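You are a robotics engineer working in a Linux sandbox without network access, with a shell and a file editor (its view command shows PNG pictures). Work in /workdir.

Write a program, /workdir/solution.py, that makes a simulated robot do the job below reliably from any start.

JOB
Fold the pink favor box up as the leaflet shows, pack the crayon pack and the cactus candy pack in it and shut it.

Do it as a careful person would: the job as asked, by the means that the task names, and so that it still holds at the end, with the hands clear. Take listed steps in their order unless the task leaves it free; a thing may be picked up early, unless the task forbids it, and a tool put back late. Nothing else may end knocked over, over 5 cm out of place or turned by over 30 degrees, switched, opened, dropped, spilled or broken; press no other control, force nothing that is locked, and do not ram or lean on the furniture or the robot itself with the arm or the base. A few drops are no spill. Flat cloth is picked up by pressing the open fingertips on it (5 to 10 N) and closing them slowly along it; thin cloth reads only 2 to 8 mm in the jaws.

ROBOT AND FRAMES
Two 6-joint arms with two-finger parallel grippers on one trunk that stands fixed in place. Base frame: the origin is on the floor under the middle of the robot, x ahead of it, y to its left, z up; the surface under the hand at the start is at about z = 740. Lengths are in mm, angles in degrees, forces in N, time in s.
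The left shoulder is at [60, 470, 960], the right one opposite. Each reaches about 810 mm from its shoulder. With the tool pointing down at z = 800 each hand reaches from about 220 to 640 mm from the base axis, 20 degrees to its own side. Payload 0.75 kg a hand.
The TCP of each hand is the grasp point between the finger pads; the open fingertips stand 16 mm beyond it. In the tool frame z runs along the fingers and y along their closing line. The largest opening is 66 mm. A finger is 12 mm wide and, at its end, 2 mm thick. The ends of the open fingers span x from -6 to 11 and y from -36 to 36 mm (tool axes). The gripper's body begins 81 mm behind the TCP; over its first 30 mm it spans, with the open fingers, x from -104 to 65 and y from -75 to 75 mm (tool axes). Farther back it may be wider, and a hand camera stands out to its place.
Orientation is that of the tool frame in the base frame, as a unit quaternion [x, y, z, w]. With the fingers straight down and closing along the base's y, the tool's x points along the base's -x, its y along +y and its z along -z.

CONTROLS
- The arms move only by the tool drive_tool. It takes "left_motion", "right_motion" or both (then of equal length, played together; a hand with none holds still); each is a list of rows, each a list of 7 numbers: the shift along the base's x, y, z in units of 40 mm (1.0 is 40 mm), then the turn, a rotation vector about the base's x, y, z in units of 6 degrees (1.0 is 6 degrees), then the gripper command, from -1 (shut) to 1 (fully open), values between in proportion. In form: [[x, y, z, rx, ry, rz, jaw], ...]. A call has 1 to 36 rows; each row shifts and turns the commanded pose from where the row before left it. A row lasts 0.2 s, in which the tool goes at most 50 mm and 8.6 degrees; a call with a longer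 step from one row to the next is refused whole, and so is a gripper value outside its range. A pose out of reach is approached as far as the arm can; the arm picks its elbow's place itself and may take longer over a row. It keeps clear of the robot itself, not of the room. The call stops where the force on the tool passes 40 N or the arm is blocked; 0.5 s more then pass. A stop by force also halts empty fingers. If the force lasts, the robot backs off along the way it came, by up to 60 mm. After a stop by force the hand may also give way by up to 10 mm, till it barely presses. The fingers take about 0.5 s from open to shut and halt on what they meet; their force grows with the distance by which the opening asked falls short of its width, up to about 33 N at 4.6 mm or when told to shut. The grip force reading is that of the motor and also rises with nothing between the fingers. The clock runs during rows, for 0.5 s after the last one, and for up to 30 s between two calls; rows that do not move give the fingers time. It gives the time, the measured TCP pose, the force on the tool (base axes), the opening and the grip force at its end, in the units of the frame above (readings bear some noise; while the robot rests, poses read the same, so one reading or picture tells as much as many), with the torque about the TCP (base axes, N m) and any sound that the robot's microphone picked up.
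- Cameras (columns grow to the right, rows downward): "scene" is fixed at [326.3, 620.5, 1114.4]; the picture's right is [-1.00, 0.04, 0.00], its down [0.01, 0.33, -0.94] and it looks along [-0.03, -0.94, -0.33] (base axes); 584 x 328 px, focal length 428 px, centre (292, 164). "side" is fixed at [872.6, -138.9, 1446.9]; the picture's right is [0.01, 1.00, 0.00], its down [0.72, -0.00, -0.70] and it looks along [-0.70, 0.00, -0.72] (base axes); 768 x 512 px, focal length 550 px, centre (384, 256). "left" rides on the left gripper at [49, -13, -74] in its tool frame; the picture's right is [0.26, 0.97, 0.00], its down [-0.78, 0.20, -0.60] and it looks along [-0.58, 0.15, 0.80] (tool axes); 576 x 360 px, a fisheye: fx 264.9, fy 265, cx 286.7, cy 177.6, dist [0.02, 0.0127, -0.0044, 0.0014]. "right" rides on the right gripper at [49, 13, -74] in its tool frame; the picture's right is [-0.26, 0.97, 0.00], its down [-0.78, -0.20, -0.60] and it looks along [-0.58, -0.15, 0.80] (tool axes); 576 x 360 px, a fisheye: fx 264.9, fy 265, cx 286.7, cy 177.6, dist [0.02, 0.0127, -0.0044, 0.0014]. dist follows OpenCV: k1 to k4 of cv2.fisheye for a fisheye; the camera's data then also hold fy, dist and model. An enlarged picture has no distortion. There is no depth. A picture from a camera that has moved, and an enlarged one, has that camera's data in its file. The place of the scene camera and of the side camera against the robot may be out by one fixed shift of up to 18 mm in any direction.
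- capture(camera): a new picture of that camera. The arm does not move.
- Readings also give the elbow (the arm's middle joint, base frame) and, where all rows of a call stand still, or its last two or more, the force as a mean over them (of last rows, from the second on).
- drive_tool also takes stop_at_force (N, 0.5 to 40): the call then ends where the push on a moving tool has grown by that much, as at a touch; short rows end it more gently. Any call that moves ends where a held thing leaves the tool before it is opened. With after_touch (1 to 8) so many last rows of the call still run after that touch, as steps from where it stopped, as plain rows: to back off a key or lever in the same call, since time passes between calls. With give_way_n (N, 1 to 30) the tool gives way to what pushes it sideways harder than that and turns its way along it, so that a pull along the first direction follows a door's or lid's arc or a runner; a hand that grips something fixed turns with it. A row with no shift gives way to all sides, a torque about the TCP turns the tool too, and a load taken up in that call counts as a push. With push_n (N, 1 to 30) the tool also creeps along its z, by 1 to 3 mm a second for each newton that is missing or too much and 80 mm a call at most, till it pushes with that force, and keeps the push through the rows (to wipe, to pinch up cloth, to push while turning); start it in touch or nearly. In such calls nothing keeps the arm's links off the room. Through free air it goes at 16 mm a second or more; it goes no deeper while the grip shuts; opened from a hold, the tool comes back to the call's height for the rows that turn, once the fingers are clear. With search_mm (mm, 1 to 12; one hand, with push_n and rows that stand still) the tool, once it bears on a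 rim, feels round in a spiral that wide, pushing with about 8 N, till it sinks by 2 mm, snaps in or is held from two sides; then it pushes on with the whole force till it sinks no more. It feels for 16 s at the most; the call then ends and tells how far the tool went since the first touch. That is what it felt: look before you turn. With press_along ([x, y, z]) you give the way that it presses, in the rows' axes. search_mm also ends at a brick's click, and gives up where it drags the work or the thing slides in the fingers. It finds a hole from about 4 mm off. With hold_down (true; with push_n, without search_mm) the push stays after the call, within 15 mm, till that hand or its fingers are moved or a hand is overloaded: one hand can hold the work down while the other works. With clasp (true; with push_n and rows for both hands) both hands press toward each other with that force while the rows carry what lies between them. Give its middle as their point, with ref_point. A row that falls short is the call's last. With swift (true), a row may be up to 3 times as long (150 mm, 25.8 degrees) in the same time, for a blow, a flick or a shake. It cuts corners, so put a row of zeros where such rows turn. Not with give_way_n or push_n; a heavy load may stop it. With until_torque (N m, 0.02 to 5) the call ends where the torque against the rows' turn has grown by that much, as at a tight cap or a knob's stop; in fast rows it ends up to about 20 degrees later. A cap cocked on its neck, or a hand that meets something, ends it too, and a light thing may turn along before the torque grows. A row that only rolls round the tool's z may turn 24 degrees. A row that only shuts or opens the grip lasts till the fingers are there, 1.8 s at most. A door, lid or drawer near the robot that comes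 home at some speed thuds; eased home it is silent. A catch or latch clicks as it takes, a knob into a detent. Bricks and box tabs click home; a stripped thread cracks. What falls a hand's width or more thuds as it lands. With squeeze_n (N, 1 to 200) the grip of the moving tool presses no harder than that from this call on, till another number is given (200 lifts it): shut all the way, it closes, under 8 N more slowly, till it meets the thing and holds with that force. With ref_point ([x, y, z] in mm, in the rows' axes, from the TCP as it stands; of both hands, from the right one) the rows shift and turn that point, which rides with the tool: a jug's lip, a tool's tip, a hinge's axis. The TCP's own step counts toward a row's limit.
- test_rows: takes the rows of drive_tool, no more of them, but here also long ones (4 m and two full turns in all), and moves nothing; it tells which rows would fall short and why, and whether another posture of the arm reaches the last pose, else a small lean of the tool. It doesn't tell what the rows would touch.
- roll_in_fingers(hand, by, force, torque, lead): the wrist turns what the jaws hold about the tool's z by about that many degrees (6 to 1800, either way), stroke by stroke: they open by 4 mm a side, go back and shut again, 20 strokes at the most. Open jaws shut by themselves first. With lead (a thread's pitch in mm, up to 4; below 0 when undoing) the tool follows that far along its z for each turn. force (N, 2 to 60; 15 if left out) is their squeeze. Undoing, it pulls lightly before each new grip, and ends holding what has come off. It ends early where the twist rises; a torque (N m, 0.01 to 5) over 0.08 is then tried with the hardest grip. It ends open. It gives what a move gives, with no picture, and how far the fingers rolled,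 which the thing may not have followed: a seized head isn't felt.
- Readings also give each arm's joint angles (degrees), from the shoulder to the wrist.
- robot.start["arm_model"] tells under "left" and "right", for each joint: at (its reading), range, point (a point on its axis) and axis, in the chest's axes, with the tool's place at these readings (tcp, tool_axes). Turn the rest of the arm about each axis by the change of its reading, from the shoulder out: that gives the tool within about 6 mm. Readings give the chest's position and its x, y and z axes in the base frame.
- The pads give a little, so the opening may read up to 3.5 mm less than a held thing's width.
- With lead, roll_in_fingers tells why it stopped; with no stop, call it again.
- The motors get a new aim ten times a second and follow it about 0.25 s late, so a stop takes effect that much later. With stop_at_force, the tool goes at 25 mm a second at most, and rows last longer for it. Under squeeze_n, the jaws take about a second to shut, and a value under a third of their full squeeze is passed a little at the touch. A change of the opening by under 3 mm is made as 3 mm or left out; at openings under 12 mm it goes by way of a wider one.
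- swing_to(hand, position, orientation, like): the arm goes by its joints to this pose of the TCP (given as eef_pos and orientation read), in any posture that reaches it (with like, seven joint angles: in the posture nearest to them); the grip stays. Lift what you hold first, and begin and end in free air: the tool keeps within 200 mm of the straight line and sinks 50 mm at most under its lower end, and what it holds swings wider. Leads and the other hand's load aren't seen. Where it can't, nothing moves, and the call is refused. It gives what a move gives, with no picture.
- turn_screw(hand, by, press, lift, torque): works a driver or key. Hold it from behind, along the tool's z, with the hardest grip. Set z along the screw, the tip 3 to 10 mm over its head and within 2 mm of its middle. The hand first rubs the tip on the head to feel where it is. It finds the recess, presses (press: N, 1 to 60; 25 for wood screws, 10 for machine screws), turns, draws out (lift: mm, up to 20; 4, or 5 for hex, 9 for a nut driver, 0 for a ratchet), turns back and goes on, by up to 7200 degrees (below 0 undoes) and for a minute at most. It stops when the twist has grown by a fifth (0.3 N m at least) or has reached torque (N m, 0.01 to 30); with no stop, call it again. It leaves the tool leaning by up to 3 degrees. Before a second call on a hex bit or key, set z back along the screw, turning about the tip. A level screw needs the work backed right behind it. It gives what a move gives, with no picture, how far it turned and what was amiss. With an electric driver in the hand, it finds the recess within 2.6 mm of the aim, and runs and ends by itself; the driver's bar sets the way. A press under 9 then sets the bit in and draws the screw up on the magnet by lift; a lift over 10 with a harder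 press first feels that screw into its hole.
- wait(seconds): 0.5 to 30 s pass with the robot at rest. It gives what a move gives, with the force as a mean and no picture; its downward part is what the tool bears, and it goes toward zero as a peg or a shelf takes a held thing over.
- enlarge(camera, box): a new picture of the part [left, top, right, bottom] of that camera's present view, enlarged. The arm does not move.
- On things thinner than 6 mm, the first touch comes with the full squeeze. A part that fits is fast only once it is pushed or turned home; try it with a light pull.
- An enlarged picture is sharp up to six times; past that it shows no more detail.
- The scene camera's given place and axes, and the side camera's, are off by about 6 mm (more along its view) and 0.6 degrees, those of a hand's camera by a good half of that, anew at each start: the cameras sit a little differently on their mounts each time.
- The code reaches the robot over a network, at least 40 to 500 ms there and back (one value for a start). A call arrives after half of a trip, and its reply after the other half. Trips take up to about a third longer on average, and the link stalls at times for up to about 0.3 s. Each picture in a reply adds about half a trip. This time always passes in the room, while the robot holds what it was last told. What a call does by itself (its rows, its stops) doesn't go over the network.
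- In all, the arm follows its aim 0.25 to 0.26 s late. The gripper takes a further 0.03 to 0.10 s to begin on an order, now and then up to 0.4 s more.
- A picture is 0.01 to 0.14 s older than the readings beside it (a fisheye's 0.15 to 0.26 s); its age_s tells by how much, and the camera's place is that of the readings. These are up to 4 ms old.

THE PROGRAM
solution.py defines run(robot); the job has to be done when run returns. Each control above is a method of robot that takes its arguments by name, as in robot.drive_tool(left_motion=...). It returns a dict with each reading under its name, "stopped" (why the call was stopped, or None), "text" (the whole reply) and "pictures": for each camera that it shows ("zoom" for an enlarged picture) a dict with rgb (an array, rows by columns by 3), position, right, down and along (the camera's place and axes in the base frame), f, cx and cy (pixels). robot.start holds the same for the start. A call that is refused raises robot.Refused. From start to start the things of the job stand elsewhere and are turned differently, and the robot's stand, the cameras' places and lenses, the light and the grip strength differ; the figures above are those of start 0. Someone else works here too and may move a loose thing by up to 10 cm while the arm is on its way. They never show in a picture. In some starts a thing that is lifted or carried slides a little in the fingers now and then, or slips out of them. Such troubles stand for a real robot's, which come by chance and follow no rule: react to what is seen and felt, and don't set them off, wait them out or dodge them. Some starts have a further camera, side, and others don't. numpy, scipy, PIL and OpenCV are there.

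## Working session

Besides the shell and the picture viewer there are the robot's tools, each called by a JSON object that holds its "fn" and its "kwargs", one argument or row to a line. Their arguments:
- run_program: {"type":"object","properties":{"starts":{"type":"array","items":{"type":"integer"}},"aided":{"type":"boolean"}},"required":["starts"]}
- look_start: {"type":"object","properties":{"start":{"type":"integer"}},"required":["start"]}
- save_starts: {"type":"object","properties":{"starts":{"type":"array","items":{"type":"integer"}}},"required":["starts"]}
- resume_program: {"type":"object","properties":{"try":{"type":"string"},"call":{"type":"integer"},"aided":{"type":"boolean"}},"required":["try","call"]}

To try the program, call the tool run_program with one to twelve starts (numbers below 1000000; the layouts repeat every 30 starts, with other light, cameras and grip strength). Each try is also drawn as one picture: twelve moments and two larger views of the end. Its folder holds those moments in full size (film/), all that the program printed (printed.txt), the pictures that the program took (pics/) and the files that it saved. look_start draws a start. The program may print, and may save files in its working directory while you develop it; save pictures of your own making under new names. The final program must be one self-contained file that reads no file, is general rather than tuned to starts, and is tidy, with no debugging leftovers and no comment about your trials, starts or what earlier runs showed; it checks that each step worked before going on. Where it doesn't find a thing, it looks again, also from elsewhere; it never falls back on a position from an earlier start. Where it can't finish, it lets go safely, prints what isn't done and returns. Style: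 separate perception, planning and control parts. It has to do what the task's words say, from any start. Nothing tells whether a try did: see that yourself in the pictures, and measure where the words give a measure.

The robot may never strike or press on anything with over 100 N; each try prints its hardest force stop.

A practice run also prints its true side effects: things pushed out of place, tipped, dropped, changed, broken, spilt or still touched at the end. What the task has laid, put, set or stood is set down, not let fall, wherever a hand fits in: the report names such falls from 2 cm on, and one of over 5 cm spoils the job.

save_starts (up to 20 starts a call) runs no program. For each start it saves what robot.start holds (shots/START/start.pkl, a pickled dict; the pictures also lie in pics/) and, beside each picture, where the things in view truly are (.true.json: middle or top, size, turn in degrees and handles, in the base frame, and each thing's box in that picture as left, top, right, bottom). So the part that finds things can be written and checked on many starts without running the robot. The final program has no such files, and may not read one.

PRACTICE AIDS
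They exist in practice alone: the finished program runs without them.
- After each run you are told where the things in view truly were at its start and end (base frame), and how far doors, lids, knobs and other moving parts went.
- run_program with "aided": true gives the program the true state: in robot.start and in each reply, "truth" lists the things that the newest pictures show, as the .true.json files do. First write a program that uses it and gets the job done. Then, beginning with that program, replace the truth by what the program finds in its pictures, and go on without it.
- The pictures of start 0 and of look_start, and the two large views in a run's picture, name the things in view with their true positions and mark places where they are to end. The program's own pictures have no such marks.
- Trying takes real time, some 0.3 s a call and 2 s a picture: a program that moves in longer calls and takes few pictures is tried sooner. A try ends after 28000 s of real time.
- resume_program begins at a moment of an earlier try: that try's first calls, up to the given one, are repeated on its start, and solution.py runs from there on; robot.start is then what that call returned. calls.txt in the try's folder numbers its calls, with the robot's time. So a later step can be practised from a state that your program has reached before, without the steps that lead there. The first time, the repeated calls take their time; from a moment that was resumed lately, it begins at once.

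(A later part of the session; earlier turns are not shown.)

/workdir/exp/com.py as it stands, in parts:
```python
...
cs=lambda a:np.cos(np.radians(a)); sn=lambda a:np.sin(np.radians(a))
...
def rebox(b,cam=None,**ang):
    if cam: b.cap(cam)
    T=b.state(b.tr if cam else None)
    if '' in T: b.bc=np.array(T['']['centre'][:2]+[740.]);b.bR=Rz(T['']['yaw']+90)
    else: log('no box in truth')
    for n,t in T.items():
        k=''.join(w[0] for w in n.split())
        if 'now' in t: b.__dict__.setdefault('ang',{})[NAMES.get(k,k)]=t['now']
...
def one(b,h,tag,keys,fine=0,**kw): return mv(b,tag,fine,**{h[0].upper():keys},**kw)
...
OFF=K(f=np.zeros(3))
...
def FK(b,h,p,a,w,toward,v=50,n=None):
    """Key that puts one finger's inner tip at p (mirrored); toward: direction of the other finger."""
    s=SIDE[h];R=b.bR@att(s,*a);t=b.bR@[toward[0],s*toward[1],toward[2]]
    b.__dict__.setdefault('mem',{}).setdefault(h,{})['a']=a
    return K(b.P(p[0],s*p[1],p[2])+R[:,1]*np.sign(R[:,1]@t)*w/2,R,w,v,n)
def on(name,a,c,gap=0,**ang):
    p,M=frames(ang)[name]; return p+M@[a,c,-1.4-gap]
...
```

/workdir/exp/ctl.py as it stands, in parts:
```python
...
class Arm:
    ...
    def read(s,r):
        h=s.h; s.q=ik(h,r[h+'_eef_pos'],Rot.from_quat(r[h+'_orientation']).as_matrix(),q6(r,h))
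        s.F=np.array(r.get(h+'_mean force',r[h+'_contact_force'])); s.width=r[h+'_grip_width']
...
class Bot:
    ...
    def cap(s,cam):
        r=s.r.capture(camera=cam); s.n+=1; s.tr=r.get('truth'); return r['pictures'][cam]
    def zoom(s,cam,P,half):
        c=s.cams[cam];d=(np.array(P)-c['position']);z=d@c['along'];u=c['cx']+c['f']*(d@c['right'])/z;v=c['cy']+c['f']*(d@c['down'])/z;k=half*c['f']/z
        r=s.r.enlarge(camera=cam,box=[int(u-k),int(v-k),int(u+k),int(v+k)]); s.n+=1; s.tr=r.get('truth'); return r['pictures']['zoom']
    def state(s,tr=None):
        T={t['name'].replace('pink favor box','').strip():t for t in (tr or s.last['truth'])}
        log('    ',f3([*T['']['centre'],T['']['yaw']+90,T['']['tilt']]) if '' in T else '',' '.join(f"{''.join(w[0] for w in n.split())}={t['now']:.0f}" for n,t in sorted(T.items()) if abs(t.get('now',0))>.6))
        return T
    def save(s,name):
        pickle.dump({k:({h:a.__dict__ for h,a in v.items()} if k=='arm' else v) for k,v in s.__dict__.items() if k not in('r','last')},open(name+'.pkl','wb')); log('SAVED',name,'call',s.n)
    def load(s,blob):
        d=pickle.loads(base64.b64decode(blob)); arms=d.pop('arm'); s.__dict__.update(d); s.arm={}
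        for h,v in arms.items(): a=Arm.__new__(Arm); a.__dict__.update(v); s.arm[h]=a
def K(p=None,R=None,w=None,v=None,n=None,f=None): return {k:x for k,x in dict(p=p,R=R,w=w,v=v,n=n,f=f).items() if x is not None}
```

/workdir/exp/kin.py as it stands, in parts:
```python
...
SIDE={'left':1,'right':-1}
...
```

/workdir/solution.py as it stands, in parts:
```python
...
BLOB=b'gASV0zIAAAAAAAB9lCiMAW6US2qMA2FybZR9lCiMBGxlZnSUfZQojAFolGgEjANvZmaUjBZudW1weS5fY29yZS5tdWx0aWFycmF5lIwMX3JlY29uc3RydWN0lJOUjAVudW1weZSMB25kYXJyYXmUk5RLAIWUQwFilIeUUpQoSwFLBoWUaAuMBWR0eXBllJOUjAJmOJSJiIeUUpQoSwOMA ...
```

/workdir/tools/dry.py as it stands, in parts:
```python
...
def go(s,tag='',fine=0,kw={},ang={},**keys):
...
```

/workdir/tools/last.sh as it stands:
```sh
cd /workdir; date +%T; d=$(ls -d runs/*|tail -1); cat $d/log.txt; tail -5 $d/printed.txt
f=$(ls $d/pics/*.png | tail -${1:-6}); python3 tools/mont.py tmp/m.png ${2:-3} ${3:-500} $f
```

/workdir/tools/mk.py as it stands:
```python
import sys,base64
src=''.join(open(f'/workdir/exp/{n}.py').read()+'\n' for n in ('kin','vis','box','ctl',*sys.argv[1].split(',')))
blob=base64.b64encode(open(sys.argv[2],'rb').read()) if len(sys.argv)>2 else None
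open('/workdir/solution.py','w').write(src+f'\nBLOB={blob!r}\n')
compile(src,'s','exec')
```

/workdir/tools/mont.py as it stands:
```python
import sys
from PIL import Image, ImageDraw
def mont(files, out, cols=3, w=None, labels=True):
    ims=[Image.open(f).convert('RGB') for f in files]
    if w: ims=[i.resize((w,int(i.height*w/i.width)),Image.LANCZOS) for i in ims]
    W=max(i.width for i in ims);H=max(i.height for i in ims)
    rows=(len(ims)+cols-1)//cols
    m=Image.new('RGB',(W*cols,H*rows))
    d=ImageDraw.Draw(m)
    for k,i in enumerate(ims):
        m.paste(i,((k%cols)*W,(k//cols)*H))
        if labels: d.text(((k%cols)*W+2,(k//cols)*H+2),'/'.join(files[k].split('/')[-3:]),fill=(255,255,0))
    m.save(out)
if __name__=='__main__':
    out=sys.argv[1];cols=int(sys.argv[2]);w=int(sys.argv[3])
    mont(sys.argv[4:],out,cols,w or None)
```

View /workdir/tmp/m.png

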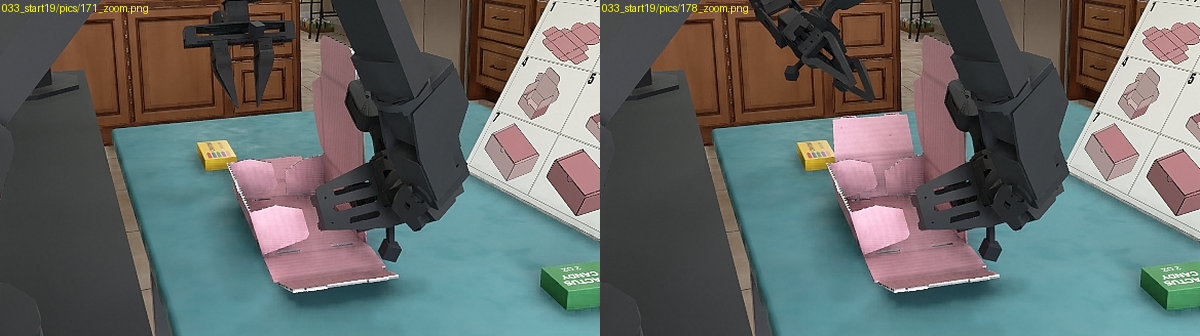

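```bash
cd /workdir
cat >> exp/com.py <<'E'
def roll_in(b,h):
    T=(0,1,0);c=h[0];G=lambda t,x:{c+'ow':t,c+'wt':x/2,c+'iw':x/2}
    def P(t,x,lean,w=None,a=36,g=0,v=45):
        p=on('liw',a,0,g,low=t,lwt=x/2,liw=x/2); return FK(b,h,p,(lean,0,180,-12),w or min(66,93-p[1]),T,v)
    b.go('r0',1,**{h:[dict(P(44,18,20,66,45,40,150),j=1),P(44,18,20,66,40,20,80)]})
    b.go('r1',ang=G(90,30),**{h:[P(60,20,20,66,38,4),P(80,25,20,66,38,3),P(92,40,18,66,38,2)]}); b.state()
    b.go('r2',ang=G(90,80),**{h:[P(92,65,10,66),P(90,90,0,66)]}); b.state()
    for x,w in ((110,54),(130,None),(155,None)):
        b.go(f'r{x}',ang=G(90,x),**{h:[P(90,x,-5,w)]}); b.state()
    b.zoom('scene',b.P(0,85*SIDE[h],40),90)
    one(b,h,'pinch',[((0,85,20),None,10,30),K(w=0),K(n=2)],st=1,ang=G(90,180))
    b.zoom('scene',b.P(0,85*SIDE[h],40),90); b.save('pinched')
    one(b,h,'open',[((0,80,20),None,40,30)],st=1)
E
cat > exp/e20.py <<'E'
def run(robot):
    b=Bot(robot); b.load(BLOB); rebox(b,back=92,front=76,rlw=13,liw=15,low=44,riw=19,lbe=90,rfe=90,lfe=90,rbe=172)
    roll_in(b,'left'); b.cap('side'); b.state(b.tr)
E
python3 tools/mk.py com,e20 runs/033_start19/side.pkl && python3 tools/dry.py -v | sed 's/r.fing[^ ]* \?//g' | cut -c1-170
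```

```text
r0 l:32,20,118,31,25,-183 l.jump=-359 l.J6=-5 
r1 l:46,25,100,12,33,-152 l.J6=-4 r.eye/riw=7
r2 l:53,35,85,-10,51,-129 l.fing/liw=-1 r.eye/riw=7
r110 l:55,39,80,-13,57,-125 r.eye/riw=7 
r130 l:55,41,80,-13,55,-125 r.eye/riw=7 
r155 l:55,41,81,-14,53,-125 r.eye/riw=7 
pinch l:54,41,83,-14,52,-125 l.fing/liw=-1 l.fing/lwt=-1 l.fing/low=-1
open l:55,42,82,-14,52,-124 l.fing/low=-1 r.eye/riw=7
```

```bash
cd /workdir && sed -i 's/P(44,18,20,/P(44,18,8,/g; s/P(60,20,20,/P(60,20,14,/; s/P(80,25,20,/P(80,25,16,/' exp/com.py && python3 tools/mk.py com,e20 runs/033_start19/side.pkl && python3 tools/dry.py -v | sed 's/r.fing[^ ]* \?//g' | cut -c1-170 | head -3
```

```text
r0 l:38,20,113,2,32,-152 r.eye/riw=7 
r1 l:46,25,100,12,33,-152 l.fing/liw=-1 r.eye/riw=7
r2 l:53,35,85,-10,51,-129 l.fing/liw=-1 r.eye/riw=7
```

{"fn": "resume_program", "kwargs": {
  "try": "033_start19",
  "call": 133,
  "aided": true
}}

```text
start 19: the program ran to its end; ended at 338 s after 12 calls; force stops 0; side effects: favor box back is still touched; favor box right back ear is still touched; favor box left inner is still touched; picture: runs/034_start19/film.png
truly, at the start (base frame, mm): pink favor box middle [346.0, -62.0, 741.0], turned -110.0 degrees; crayon pack middle [344.0, 274.0, 749.0], turned 87.0 degrees; pink favor box inside top [349.0, -63.0, 743.0], turned -110.0 degrees; cactus candy pack middle [588.0, -273.0, 750.0], turned 172.0 degrees; pink favor box left inner wall middle [408.0, 104.0, 741.0], turned to 0.0 degrees (shut 90.0, open 0.0); pink favor box left wall top middle [397.0, 76.0, 741.0], turned to 0.0 degrees (shut 90.0, open 0.0); pink favor box left outer wall middle [386.0, 47.0, 741.0], turned to -0.0 degrees (shut 90.0,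 open 0.0); pink favor box left front ear middle [307.0, 70.0, 741.0], turned to -0.0 degrees (shut 90.0, open 0.0); pink favor box left back ear middle [462.0, 12.0, 741.0], turned to 0.0 degrees (shut 90.0, open 0.0); pink favor box right outer wall middle [305.0, -170.0, 741.0], turned to -0.0 degrees (shut 90.0, open 0.0); pink favor box right wall top middle [294.0, -199.0, 741.0], turned to 0.0 degrees (shut 90.0, open 0.0); pink favor box right back ear middle [385.0, -194.0, 741.0], turned to 0.0 degrees (shut 90.0, open 0.0); pink favor box right inner wall middle [284.0, -228.0, 741.0], turned to 0.0 degrees (shut 90.0, open 0.0); pink favor box right front ear middle [230.0, -136.0, 741.0], turned to -0.0 degrees (shut 90.0, open 0.0); pink favor box back wall middle [425.0, -91.0, 741.0], turned to -0.0 degrees (shut 90.0, open 0.0); pink favor box front wall middle [267.0, -32.0, 741.0], turned to 0.0 degrees (shut 90.0, open 0.0)
truly, at the end (base frame, mm): pink favor box middle [384.0, -4.0, 741.0], turned -94.0 degrees; crayon pack middle [344.0, 274.0, 749.0], turned 87.0 degrees; pink favor box inside top [388.0, -4.0, 743.0], turned -94.0 degrees; cactus candy pack middle [588.0, -273.0, 750.0], turned 172.0 degrees; pink favor box left inner wall middle [389.0, 67.0, 780.0], turned to 124.1 degrees (shut 90.0, open 0.0); pink favor box left wall top middle [391.0, 83.0, 800.0], turned to 23.2 degrees (shut 90.0, open 0.0); pink favor box left outer wall middle [391.0, 84.0, 769.0], turned to 90.2 degrees (shut 90.0, open 0.0); pink favor box right back ear middle [431.0, -68.0, 768.0], turned to 172.0 degrees (shut 90.0, open 0.0); pink favor box left back ear middle [421.0, 79.0, 767.0], turned to 89.9 degrees (shut 90.0, open 0.0); pink favor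 box left front ear middle [353.0, 84.0, 772.0], turned to 89.7 degrees (shut 90.0, open 0.0); pink favor box right lid wing middle [427.0, -104.0, 853.0], turned to 13.0 degrees (shut 90.0, open 0.0); pink favor box back wall middle [439.0, -8.0, 769.0], turned to 91.8 degrees (shut 90.0, open 0.0); pink favor box right outer wall middle [375.0, -119.0, 742.0], turned to 0.0 degrees (shut 90.0, open 0.0); pink favor box left lid wing middle [447.0, 89.0, 853.0], turned to -2.9 degrees (shut 90.0, open 0.0); pink favor box right front ear middle [340.0, -85.0, 772.0], turned to 91.3 degrees (shut 90.0, open 0.0); pink favor box right wall top middle [373.0, -150.0, 742.0], turned to 0.3 degrees (shut 90.0, open 0.0)
truly, parts that move: pink favor box left inner wall turns from 90 (shut) to 0 (open) degrees: 0 at the start, 0 to 125.4 on the way, 124.1 at the end; pink favor box left wall top turns from 90 (shut) to 0 (open) degrees: 0 at the start, 0 to 25.7 on the way, 23.2 at the end; pink favor box left outer wall turns from 90 (shut) to 0 (open) degrees: -0 at the start, -0 to 90.5 on the way, 90.2 at the end; pink favor box left front ear turns from 90 (shut) to 0 (open) degrees: -0 at the start, -0 to 172 on the way, 89.7 at the end; pink favor box left back ear turns from 90 (shut) to 0 (open) degrees: 0 at the start, 0 to 89.9 on the way, 89.9 at the end; pink favor box right outer wall turns from 90 (shut) to 0 (open) degrees: -0 at the start, -0 to 0.1 on the way, 0 at the end; pink favor box right wall top turns from 90 (shut) to 0 (open) degrees: 0 at the start, 0 to 0.3 on the way, 0.3 at the end; pink favor box right back ear turns from 90 (shut) to 0 (open) degrees: 0 at the start, 0 to 172 on the way, 172 at the end
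```

```bash
sh /workdir/tools/last.sh 3 3 500
```

```text
15:51:57
     384,-4,741,-5,0 bw=92 liw=15 llw=-1 low=44 lwt=4 l=-2 rbe=172 rfe=91 riw=19 rlw=13
#135 r0 (2.5) l -1,204,65 e -1,2,-0 F 8,-4,-3 w 65.5
#136 r1 l 3,96,82 e 1,4,-2 F -8,10,3 w 65.2
     384,-4,741,-4,0 bw=92 lbe=90 lfe=91 liw=29 llw=-5 low=88 lwt=12 rbe=172 rfe=91 rlw=13
#137 r2 l 0,81,65 e 0,1,2 F -8,9,2 w 65.5
     384,-4,741,-4,0 bw=92 lbe=90 lfe=91 liw=66 llw=-3 low=88 lwt=17 rbe=172 rfe=91 rlw=13
#138 r110 l -0,77,54 e 0,2,3 F -8,10,4 w 53.6
     384,-4,741,-4,0 bw=92 lbe=90 lfe=91 liw=86 llw=-3 low=88 lwt=17 rbe=172 rfe=91 rlw=13
#139 r130 l 1,74,44 e 2,0,6 F -9,11,7 w 39.7
     384,-4,741,-4,0 bw=92 lbe=90 lfe=91 liw=106 llw=-3 low=86 lwt=12 rbe=172 rfe=91 rlw=13
#140 r155 l 1,77,33 e 1,-2,6 F 3,-4,7 w 28.1
     384,-4,741,-4,0 bw=92 lbe=90 lfe=90 liw=125 llw=-3 low=90 lwt=15 rbe=172 rfe=91 rlw=13
#142 pinch l 1,79,33 e 1,-6,13 F 0,-5,19 w 19.1
     384,-4,741,-4,0 bw=92 lbe=90 lfe=90 liw=125 llw=-3 low=90 lwt=25 rbe=172 rfe=91 rlw=13
SAVED pinched call 143
#144 open l -0,79,23 e -0,-1,3 F -8,7,5 w 38.6
     384,-4,741,-4,0 bw=92 lbe=90 lfe=90 liw=124 llw=-3 low=90 lwt=23 rbe=172 rfe=91 rlw=13
     384,-4,741,-4,0 bw=92 lbe=90 lfe=90 liw=124 llw=-3 low=90 lwt=23 rbe=172 rfe=91 rlw=13
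```

View /workdir/tmp/m.png

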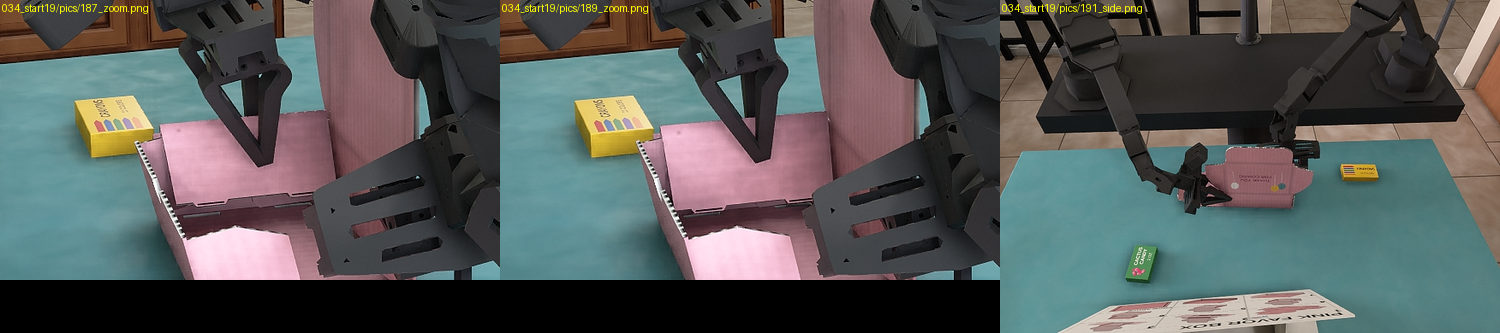

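```bash
cd /workdir; grep -i -E "sound|click" runs/034_start19/calls.txt | tail -5; tail -4 runs/034_start19/calls.txt | cut -c1-300; ls runs/034_start19/pics
```

```text
142 335.6 s drive_tool
143 335.7 s enlarge
144 337.4 s drive_tool
145 337.5 s capture
187_zoom.json
187_zoom.png
189_zoom.json
189_zoom.png
191_side.json
191_side.png
```

```bash
cd /workdir
cat > exp/e21.py <<'E'
def run(robot):
    b=Bot(robot); b.load(BLOB); rebox(b,back=40,front=78,rlw=16,liw=13,riw=19)
    U=(1,0,0);v0=26;a=(25,-10,-90)
    P=lambda t,w=30,v=70:FK(b,'left',on('front',46,-v0,front=t),a,w,U,v)
    b.go('in',left=[FK(b,'left',(-90,v0+30,80),a,45,U,100),P(55,50)])
    for F,t in ((22,1),(22,30),(32,1)):
        b.go('hook',left=[P(88,45),P(115),P(143),K(f=F*np.array([sn(145),0,cs(145)]),n=4)],ang=dict(front=143)); b.state()
        if t>1 and hasattr(robot,'wait'): b.last=robot.wait(seconds=t); b.n+=1; b.state()
        b.go('back',left=[OFF,P(120),P(95,45,30),P(65,45,20)],ang=dict(front=82)); rebox(b)
    b.save('front')
E
python3 tools/mk.py com,e21 runs/031_start19/front.pkl && python3 tools/dry.py | cut -c1-170 | head -3
```

```text
hook l:51,36,95,24,24,115 l.fing/front=-1 r.fing/rfe=-1 r.fing/front=-1
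back l:56,30,104,21,20,122 r.fing/front=-1 r.fing/rfe=-1
hook l:51,36,95,24,24,115 l.fing/front=-1 r.fing/rfe=-1 r.fing/front=-1
```

{"fn": "resume_program", "kwargs": {
  "try": "031_start19",
  "call": 79,
  "aided": true
}}

```text
start 19: the program ran to its end; ended at 217 s after 8 calls; force stops 1, the hardest at 40 N; side effects: favor box is still touched; favor box front is still touched; picture: runs/035_start19/film.png
truly, at the start (base frame, mm): pink favor box middle [346.0, -62.0, 741.0], turned -110.0 degrees; crayon pack middle [344.0, 274.0, 749.0], turned 87.0 degrees; pink favor box inside top [349.0, -63.0, 743.0], turned -110.0 degrees; cactus candy pack middle [588.0, -273.0, 750.0], turned 172.0 degrees; pink favor box left inner wall middle [408.0, 104.0, 741.0], turned to 0.0 degrees (shut 90.0, open 0.0); pink favor box left wall top middle [397.0, 76.0, 741.0], turned to 0.0 degrees (shut 90.0, open 0.0); pink favor box left outer wall middle [386.0, 47.0, 741.0], turned to -0.0 degrees (shut 90.0, open 0.0); pink favor box left front ear middle [307.0, 70.0, 741.0], turned to -0.0 degrees (shut 90.0, open 0.0); pink favor box left back ear middle [462.0, 12.0, 741.0], turned to 0.0 degrees (shut 90.0, open 0.0); pink favor box right outer wall middle [305.0, -170.0, 741.0], turned to -0.0 degrees (shut 90.0, open 0.0); pink favor box right wall top middle [294.0, -199.0, 741.0], turned to 0.0 degrees (shut 90.0, open 0.0); pink favor box right back ear middle [385.0, -194.0, 741.0], turned to 0.0 degrees (shut 90.0, open 0.0); pink favor box right inner wall middle [284.0, -228.0, 741.0], turned to 0.0 degrees (shut 90.0, open 0.0); pink favor box right front ear middle [230.0, -136.0, 741.0], turned to -0.0 degrees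 (shut 90.0, open 0.0); pink favor box back wall middle [425.0, -91.0, 741.0], turned to -0.0 degrees (shut 90.0, open 0.0); pink favor box front wall middle [267.0, -32.0, 741.0], turned to 0.0 degrees (shut 90.0, open 0.0)
truly, at the end (base frame, mm): pink favor box middle [377.0, -5.0, 741.0], turned -95.0 degrees; crayon pack middle [344.0, 274.0, 749.0], turned 87.0 degrees; pink favor box inside top [381.0, -6.0, 743.0], turned -95.0 degrees; cactus candy pack middle [588.0, -273.0, 750.0], turned 172.0 degrees; pink favor box front wall middle [310.0, 1.0, 766.0], turned to 65.9 degrees (shut 90.0, open 0.0); pink favor box right outer wall middle [366.0, -121.0, 742.0], turned to 0.0 degrees (shut 90.0, open 0.0); pink favor box right back ear middle [443.0, -122.0, 759.0], turned to 0.2 degrees (shut 90.0, open 0.0); pink favor box back wall middle [455.0, -13.0, 759.0], turned to 40.5 degrees (shut 90.0, open 0.0); pink favor box left front ear middle [321.0, 110.0, 765.0], turned to -0.6 degrees (shut 90.0, open 0.0); pink favor box right wall top middle [363.0, -152.0, 742.0], turned to 0.2 degrees (shut 90.0, open 0.0); pink favor box right front ear middle [300.0, -108.0, 765.0], turned to -0.6 degrees (shut 90.0, open 0.0); pink favor box left outer wall middle [388.0, 110.0, 742.0], turned to 0.3 degrees (shut 90.0, open 0.0); pink favor box right inner wall middle [361.0, -180.0, 750.0], turned to 18.7 degrees (shut 90.0, open 0.0); pink favor box right lid wing middle [505.0, -114.0, 817.0], turned to 16.0 degrees (shut 90.0, open 0.0); pink favor box lid middle [517.0, -19.0, 812.0], turned to -0.6 degrees (shut 90.0, open 0.0); pink favor box left wall top middle [391.0, 141.0, 742.0], turned to 2.2 degrees (shut 90.0, open 0.0)
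truly, parts that move: pink favor box left inner wall turns from 90 (shut) to 0 (open) degrees: 0 at the start, 0 to 13.4 on the way, 13.4 at the end; pink favor box left wall top turns from 90 (shut) to 0 (open) degrees: 0 at the start, 0 to 2.2 on the way, 2.2 at the end; pink favor box left outer wall turns from 90 (shut) to 0 (open) degrees: -0 at the start, -0 to 0.3 on the way, 0.3 at the end; pink favor box left front ear turns from 90 (shut) to 0 (open) degrees: -0 at the start, -11.9 to -0 on the way, -0.6 at the end; pink favor box left back ear turns from 90 (shut) to 0 (open) degrees: 0 at the start, 0 to 0 on the way, 0 at the end; pink favor box right outer wall turns from 90 (shut) to 0 (open) degrees: -0 at the start, -0 to -0 on the way, 0 at the end; pink favor box right wall top turns from 90 (shut) to 0 (open) degrees: 0 at the start, 0 to 0.2 on the way, 0.2 at the end; pink favor box right back ear turns from 90 (shut) to 0 (open) degrees: 0 at the start, 0 to 0.2 on the way, 0.2 at the end
```

```bash
sh /workdir/tools/last.sh 1 1 500
```

```text
16:03:51
     375,-6,741,-4,0 bw=40 fw=78 lfe=-1 lwt=2 rfe=-1 riw=19 rlw=16
#80 in l -60,30,42 e -0,3,-1 F -5,7,4 w 49.0
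  !! hook {'stopped': 'stopped in row 9 (right hand): the force on the tool passed its limit at 40 N (the readings are from after the stop); the commanded pose is now the measured one'}
#81 hook l -7,28,31 e 0,0,0 F -3,4,2 w 29.9
     376,-6,741,-5,0 bw=40 fw=140 lfe=-12 lwt=2 rfe=-12 riw=19 rlw=16
#82 back l -53,25,53 e 2,-2,7 F 8,-8,-6 w 45.2
     378,-6,741,-6,0 bw=40 fw=80 lwt=2 riw=19 rlw=16
#83 hook l 13,49,25 e 19,22,-8 F -4,3,3 w 29.9
     378,-6,741,-6,0 bw=40 fw=80 liw=13 lwt=2 riw=19
     378,-5,741,-6,0 bw=40 fw=80 liw=13 lwt=2 riw=19
#85 back l -54,25,52 e 1,-2,6 F 8,-7,-6 w 44.9
     377,-5,741,-5,0 bw=40 fw=67 lwt=2 riw=19 rlw=16
#86 hook l 21,57,20 e 27,30,-12 F 2,-2,3 w 29.9
     377,-5,741,-5,0 bw=40 fw=67 liw=13 lwt=2 riw=19
#87 back l -54,25,53 e 1,-2,7 F 8,-7,-5 w 44.7
     377,-5,741,-5,0 bw=40 fw=66 lwt=2 riw=19 rlw=16
SAVED front call 87ls: cannot access 'runs/035_start19/pics/*.png': No such file or directory
Traceback (most recent call last):
  File "/workdir/tools/mont.py", line 16, in <module>
    mont(sys.argv[4:],out,cols,w or None)
    ~~~~^^^^^^^^^^^^^^^^^^^^^^^^^^^^^^^^^
  File "/workdir/tools/mont.py", line 6, in mont
    W=max(i.width for i in ims);H=max(i.height for i in ims)
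ValueError: max() iterable argument is empty
```

```bash
cd /workdir
python3 - <<'E'
s=open('exp/com.py').read()
s=s[:s.index("def roll_in")]+'''def roll_in(b,h):
    T=(0,1,0);c=h[0];G=lambda t,x:{c+'ow':t,c+'wt':x/2,c+'iw':x/2}
    def P(t,x,lean,w=None,a=36,g=0,v=45,u=15,pitch=-40):
        p=on('liw',a,-u,g,low=t,lwt=min(20,x/2),liw=x-min(20,x/2)); return FK(b,h,p,(lean,0,0,pitch),w or min(66,93-p[1]),T,v)
    b.go('r0',1,**{h:[dict(P(44,18,8,66,45,40,150,pitch=-35),j=1),P(44,18,8,66,40,20,80)]})
    b.go('r1',ang=G(90,30),**{h:[P(60,20,8,66,38,4),P(80,25,8,66,38,3),P(92,40,8,66,38,2)]}); b.state()
    b.go('r2',ang=G(90,120),**{h:[P(92,65,5,66),P(90,90,0,66),P(90,110,-5,54,pitch=-44),P(90,130,-5,pitch=-47),P(90,145,-5,a=40,pitch=-50)]}); b.state()
    b.go('r3',ang={'front':90},**{h:[P(90,145,-5,a=40,pitch=-50,u=42)]}); b.state()
    b.zoom('scene',b.P(-20,85*SIDE[h],40),90); b.state(b.tr)
    one(b,h,'pinch',[((42,85,24),None,10,30),K(w=0),K(n=2)],st=1,ang=G(90,180))
    b.zoom('scene',b.P(-20,85*SIDE[h],40),90); b.state(b.tr); b.save('pinched')
    one(b,h,'open',[((40,80,24),None,40,30)],st=1)
'''
open('exp/com.py','w').write(s)
E
python3 tools/mk.py com,e20 runs/033_start19/side.pkl && python3 tools/dry.py -v | sed 's/r.fing[^ ]* \?//g' | cut -c1-170
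```

```text
r0 l:45,19,128,-100,17,130 l.sing=5 l.fing/liw=-1
r1 l:57,25,109,-63,27,100 l.fing/liw=-1 r.eye/riw=7
r2 l:66,41,98,-73,46,118 l.fing/liw=-1 r.eye/riw=7
r3 l:63,43,94,-73,45,114 l.eye/front=-1 l.eye/liw=4 l.fing/liw=-1 
pinch l:62,43,96,-75,44,116 l.eye/front=-1 l.eye/liw=4 l.fing/low=-1 l.fing/liw=-1
open l:63,44,95,-74,44,116 l.eye/front=-1 l.fing/low=-1
```

{"fn": "resume_program", "kwargs": {
  "try": "033_start19",
  "call": 133,
  "aided": true
}}

```text
start 19: the program ran to its end; ended at 336 s after 10 calls; force stops 0; side effects: favor box front is still touched; favor box back is still touched; favor box right back ear is still touched; favor box left inner is still touched; picture: runs/036_start19/film.png
truly, at the start (base frame, mm): pink favor box middle [346.0, -62.0, 741.0], turned -110.0 degrees; crayon pack middle [344.0, 274.0, 749.0], turned 87.0 degrees; pink favor box inside top [349.0, -63.0, 743.0], turned -110.0 degrees; cactus candy pack middle [588.0, -273.0, 750.0], turned 172.0 degrees; pink favor box left inner wall middle [408.0, 104.0, 741.0], turned to 0.0 degrees (shut 90.0, open 0.0); pink favor box left wall top middle [397.0, 76.0, 741.0], turned to 0.0 degrees (shut 90.0, open 0.0); pink favor box left outer wall middle [386.0, 47.0, 741.0], turned to -0.0 degrees (shut 90.0, open 0.0); pink favor box left front ear middle [307.0, 70.0, 741.0], turned to -0.0 degrees (shut 90.0, open 0.0); pink favor box left back ear middle [462.0, 12.0, 741.0], turned to 0.0 degrees (shut 90.0, open 0.0); pink favor box right outer wall middle [305.0, -170.0, 741.0], turned to -0.0 degrees (shut 90.0, open 0.0); pink favor box right wall top middle [294.0, -199.0, 741.0], turned to 0.0 degrees (shut 90.0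, open 0.0); pink favor box right back ear middle [385.0, -194.0, 741.0], turned to 0.0 degrees (shut 90.0, open 0.0); pink favor box right inner wall middle [284.0, -228.0, 741.0], turned to 0.0 degrees (shut 90.0, open 0.0); pink favor box right front ear middle [230.0, -136.0, 741.0], turned to -0.0 degrees (shut 90.0, open 0.0); pink favor box back wall middle [425.0, -91.0, 741.0], turned to -0.0 degrees (shut 90.0, open 0.0); pink favor box front wall middle [267.0, -32.0, 741.0], turned to 0.0 degrees (shut 90.0, open 0.0)
truly, at the end (base frame, mm): pink favor box middle [391.0, -3.0, 741.0], turned -98.0 degrees; crayon pack middle [344.0, 274.0, 749.0], turned 87.0 degrees; pink favor box inside top [395.0, -4.0, 743.0], turned -98.0 degrees; cactus candy pack middle [588.0, -273.0, 750.0], turned 172.0 degrees; pink favor box left inner wall middle [401.0, 68.0, 779.0], turned to 123.3 degrees (shut 90.0, open 0.0); pink favor box left back ear middle [433.0, 77.0, 767.0], turned to 89.9 degrees (shut 90.0, open 0.0); pink favor box right back ear middle [435.0, -70.0, 768.0], turned to 172.0 degrees (shut 90.0, open 0.0); pink favor box left outer wall middle [403.0, 84.0, 769.0], turned to 90.0 degrees (shut 90.0, open 0.0); pink favor box left wall top middle [403.0, 82.0, 800.0], turned to 28.9 degrees (shut 90.0, open 0.0); pink favor box left front ear middle [367.0, 86.0, 772.0], turned to 89.6 degrees (shut 90.0, open 0.0); pink favor box right lid wing middle [428.0, -106.0, 853.0], turned to 13.0 degrees (shut 90.0, open 0.0); pink favor box back wall middle [446.0, -11.0, 769.0], turned to 91.8 degrees (shut 90.0, open 0.0); pink favor box right outer wall middle [375.0, -118.0, 742.0], turned to 0.0 degrees (shut 90.0, open 0.0); pink favor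 box left lid wing middle [460.0, 85.0, 853.0], turned to -2.9 degrees (shut 90.0, open 0.0); pink favor box right front ear middle [343.0, -82.0, 772.0], turned to 91.3 degrees (shut 90.0, open 0.0); pink favor box right wall top middle [371.0, -149.0, 742.0], turned to 0.3 degrees (shut 90.0, open 0.0)
truly, parts that move: pink favor box left inner wall turns from 90 (shut) to 0 (open) degrees: 0 at the start, 0 to 125.1 on the way, 123.3 at the end; pink favor box left wall top turns from 90 (shut) to 0 (open) degrees: 0 at the start, 0 to 35.3 on the way, 28.9 at the end; pink favor box left outer wall turns from 90 (shut) to 0 (open) degrees: -0 at the start, -0 to 90.4 on the way, 90 at the end; pink favor box left front ear turns from 90 (shut) to 0 (open) degrees: -0 at the start, -0 to 91.4 on the way, 89.6 at the end; pink favor box left back ear turns from 90 (shut) to 0 (open) degrees: 0 at the start, 0 to 89.9 on the way, 89.9 at the end; pink favor box right outer wall turns from 90 (shut) to 0 (open) degrees: -0 at the start, -0 to -0 on the way, 0 at the end; pink favor box right wall top turns from 90 (shut) to 0 (open) degrees: 0 at the start, 0 to 0.3 on the way, 0.3 at the end; pink favor box right back ear turns from 90 (shut) to 0 (open) degrees: 0 at the start, 0 to 172 on the way, 172 at the end
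```

```bash
sh /workdir/tools/last.sh 3 3 500
```

```text
16:06:09
     384,-4,741,-5,0 bw=92 liw=15 llw=-1 low=44 lwt=4 l=-2 rbe=172 rfe=91 riw=19 rlw=13
#135 r0 (2.7) l 16,202,66 e -2,0,-0 F -5,6,4 w 65.5
#136 r1 l 20,98,89 e 2,4,-0 F -6,11,4 w 65.2
     384,-4,741,-4,0 bw=92 lbe=90 lfe=91 liw=31 llw=-5 low=88 lwt=13 rbe=172 rfe=91 rlw=13
#137 r2 l 15,75,39 e 1,-2,7 F 2,-4,7 w 31.3
     384,-4,741,-4,0 bw=92 lbe=90 lfe=90 liw=125 llw=-3 low=90 lwt=14 rbe=172 rfe=91 rlw=13
#138 r3 l 37,73,35 e -3,-4,3 F -10,8,9 w 31.3
     390,-3,741,-7,0 bw=92 lbe=90 lfe=90 liw=124 llw=-3 low=90 lwt=17 rbe=172 rfe=91 rlw=13
     390,-3,741,-7,0 bw=92 lbe=90 lfe=90 liw=124 llw=-3 low=90 lwt=17 rbe=172 rfe=91 rlw=13
#140 pinch l 40,79,35 e -2,-6,11 F -7,-1,16 w 17.4
     391,-3,741,-8,0 bw=92 lbe=90 lfe=90 liw=125 llw=-3 low=90 lwt=35 rbe=172 rfe=91 rlw=13
     391,-3,741,-8,0 bw=92 lbe=90 lfe=90 liw=125 llw=-3 low=90 lwt=35 rbe=172 rfe=91 rlw=13
SAVED pinched call 141
#142 open l 39,79,25 e -1,-1,2 F -5,9,5 w 38.3
     391,-3,741,-8,0 bw=92 lbe=90 lfe=90 liw=123 llw=-3 low=90 lwt=29 rbe=172 rfe=91 rlw=13
     391,-3,741,-8,0 bw=92 lbe=90 lfe=90 liw=123 llw=-3 low=90 lwt=29 rbe=172 rfe=91 rlw=13
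```

```bash
cd /workdir; ls; ls exp tools runs | head -100
```

```text
exp
pics
runs
shots
solution.py
start0
tmp
tools
exp:
box.py
com.py
ctl.py
e1.py
e10.py
e11.py
e12.py
e13.py
e14.py
e15.py
e16.py
e17.py
e18.py
e19.py
e2.py
e20.py
e21.py
e3.py
e4.py
e5.py
e6.py
e7.py
e8.py
e9.py
kin.py
lib0.py
vis.py

runs:
002_start0
003_start0
004_start19
005_start19
006_start19
007_start19
008_start19
009_start19
010_start19
011_start19
012_start19
013_start19
014_start19
015_start19
016_start19
017_start19
018_start19
019_start19
020_start19
021_start19
022_start19
023_start19
024_start19
025_start19
026_start19
027_start19
028_start19
029_start19
030_start19
031_start19
032_start19
033_start19
034_start19
035_start19
036_start19

tools:
dry.py
geo.py
last.sh
mk.py
mont.py
opt.py
tr.py
```

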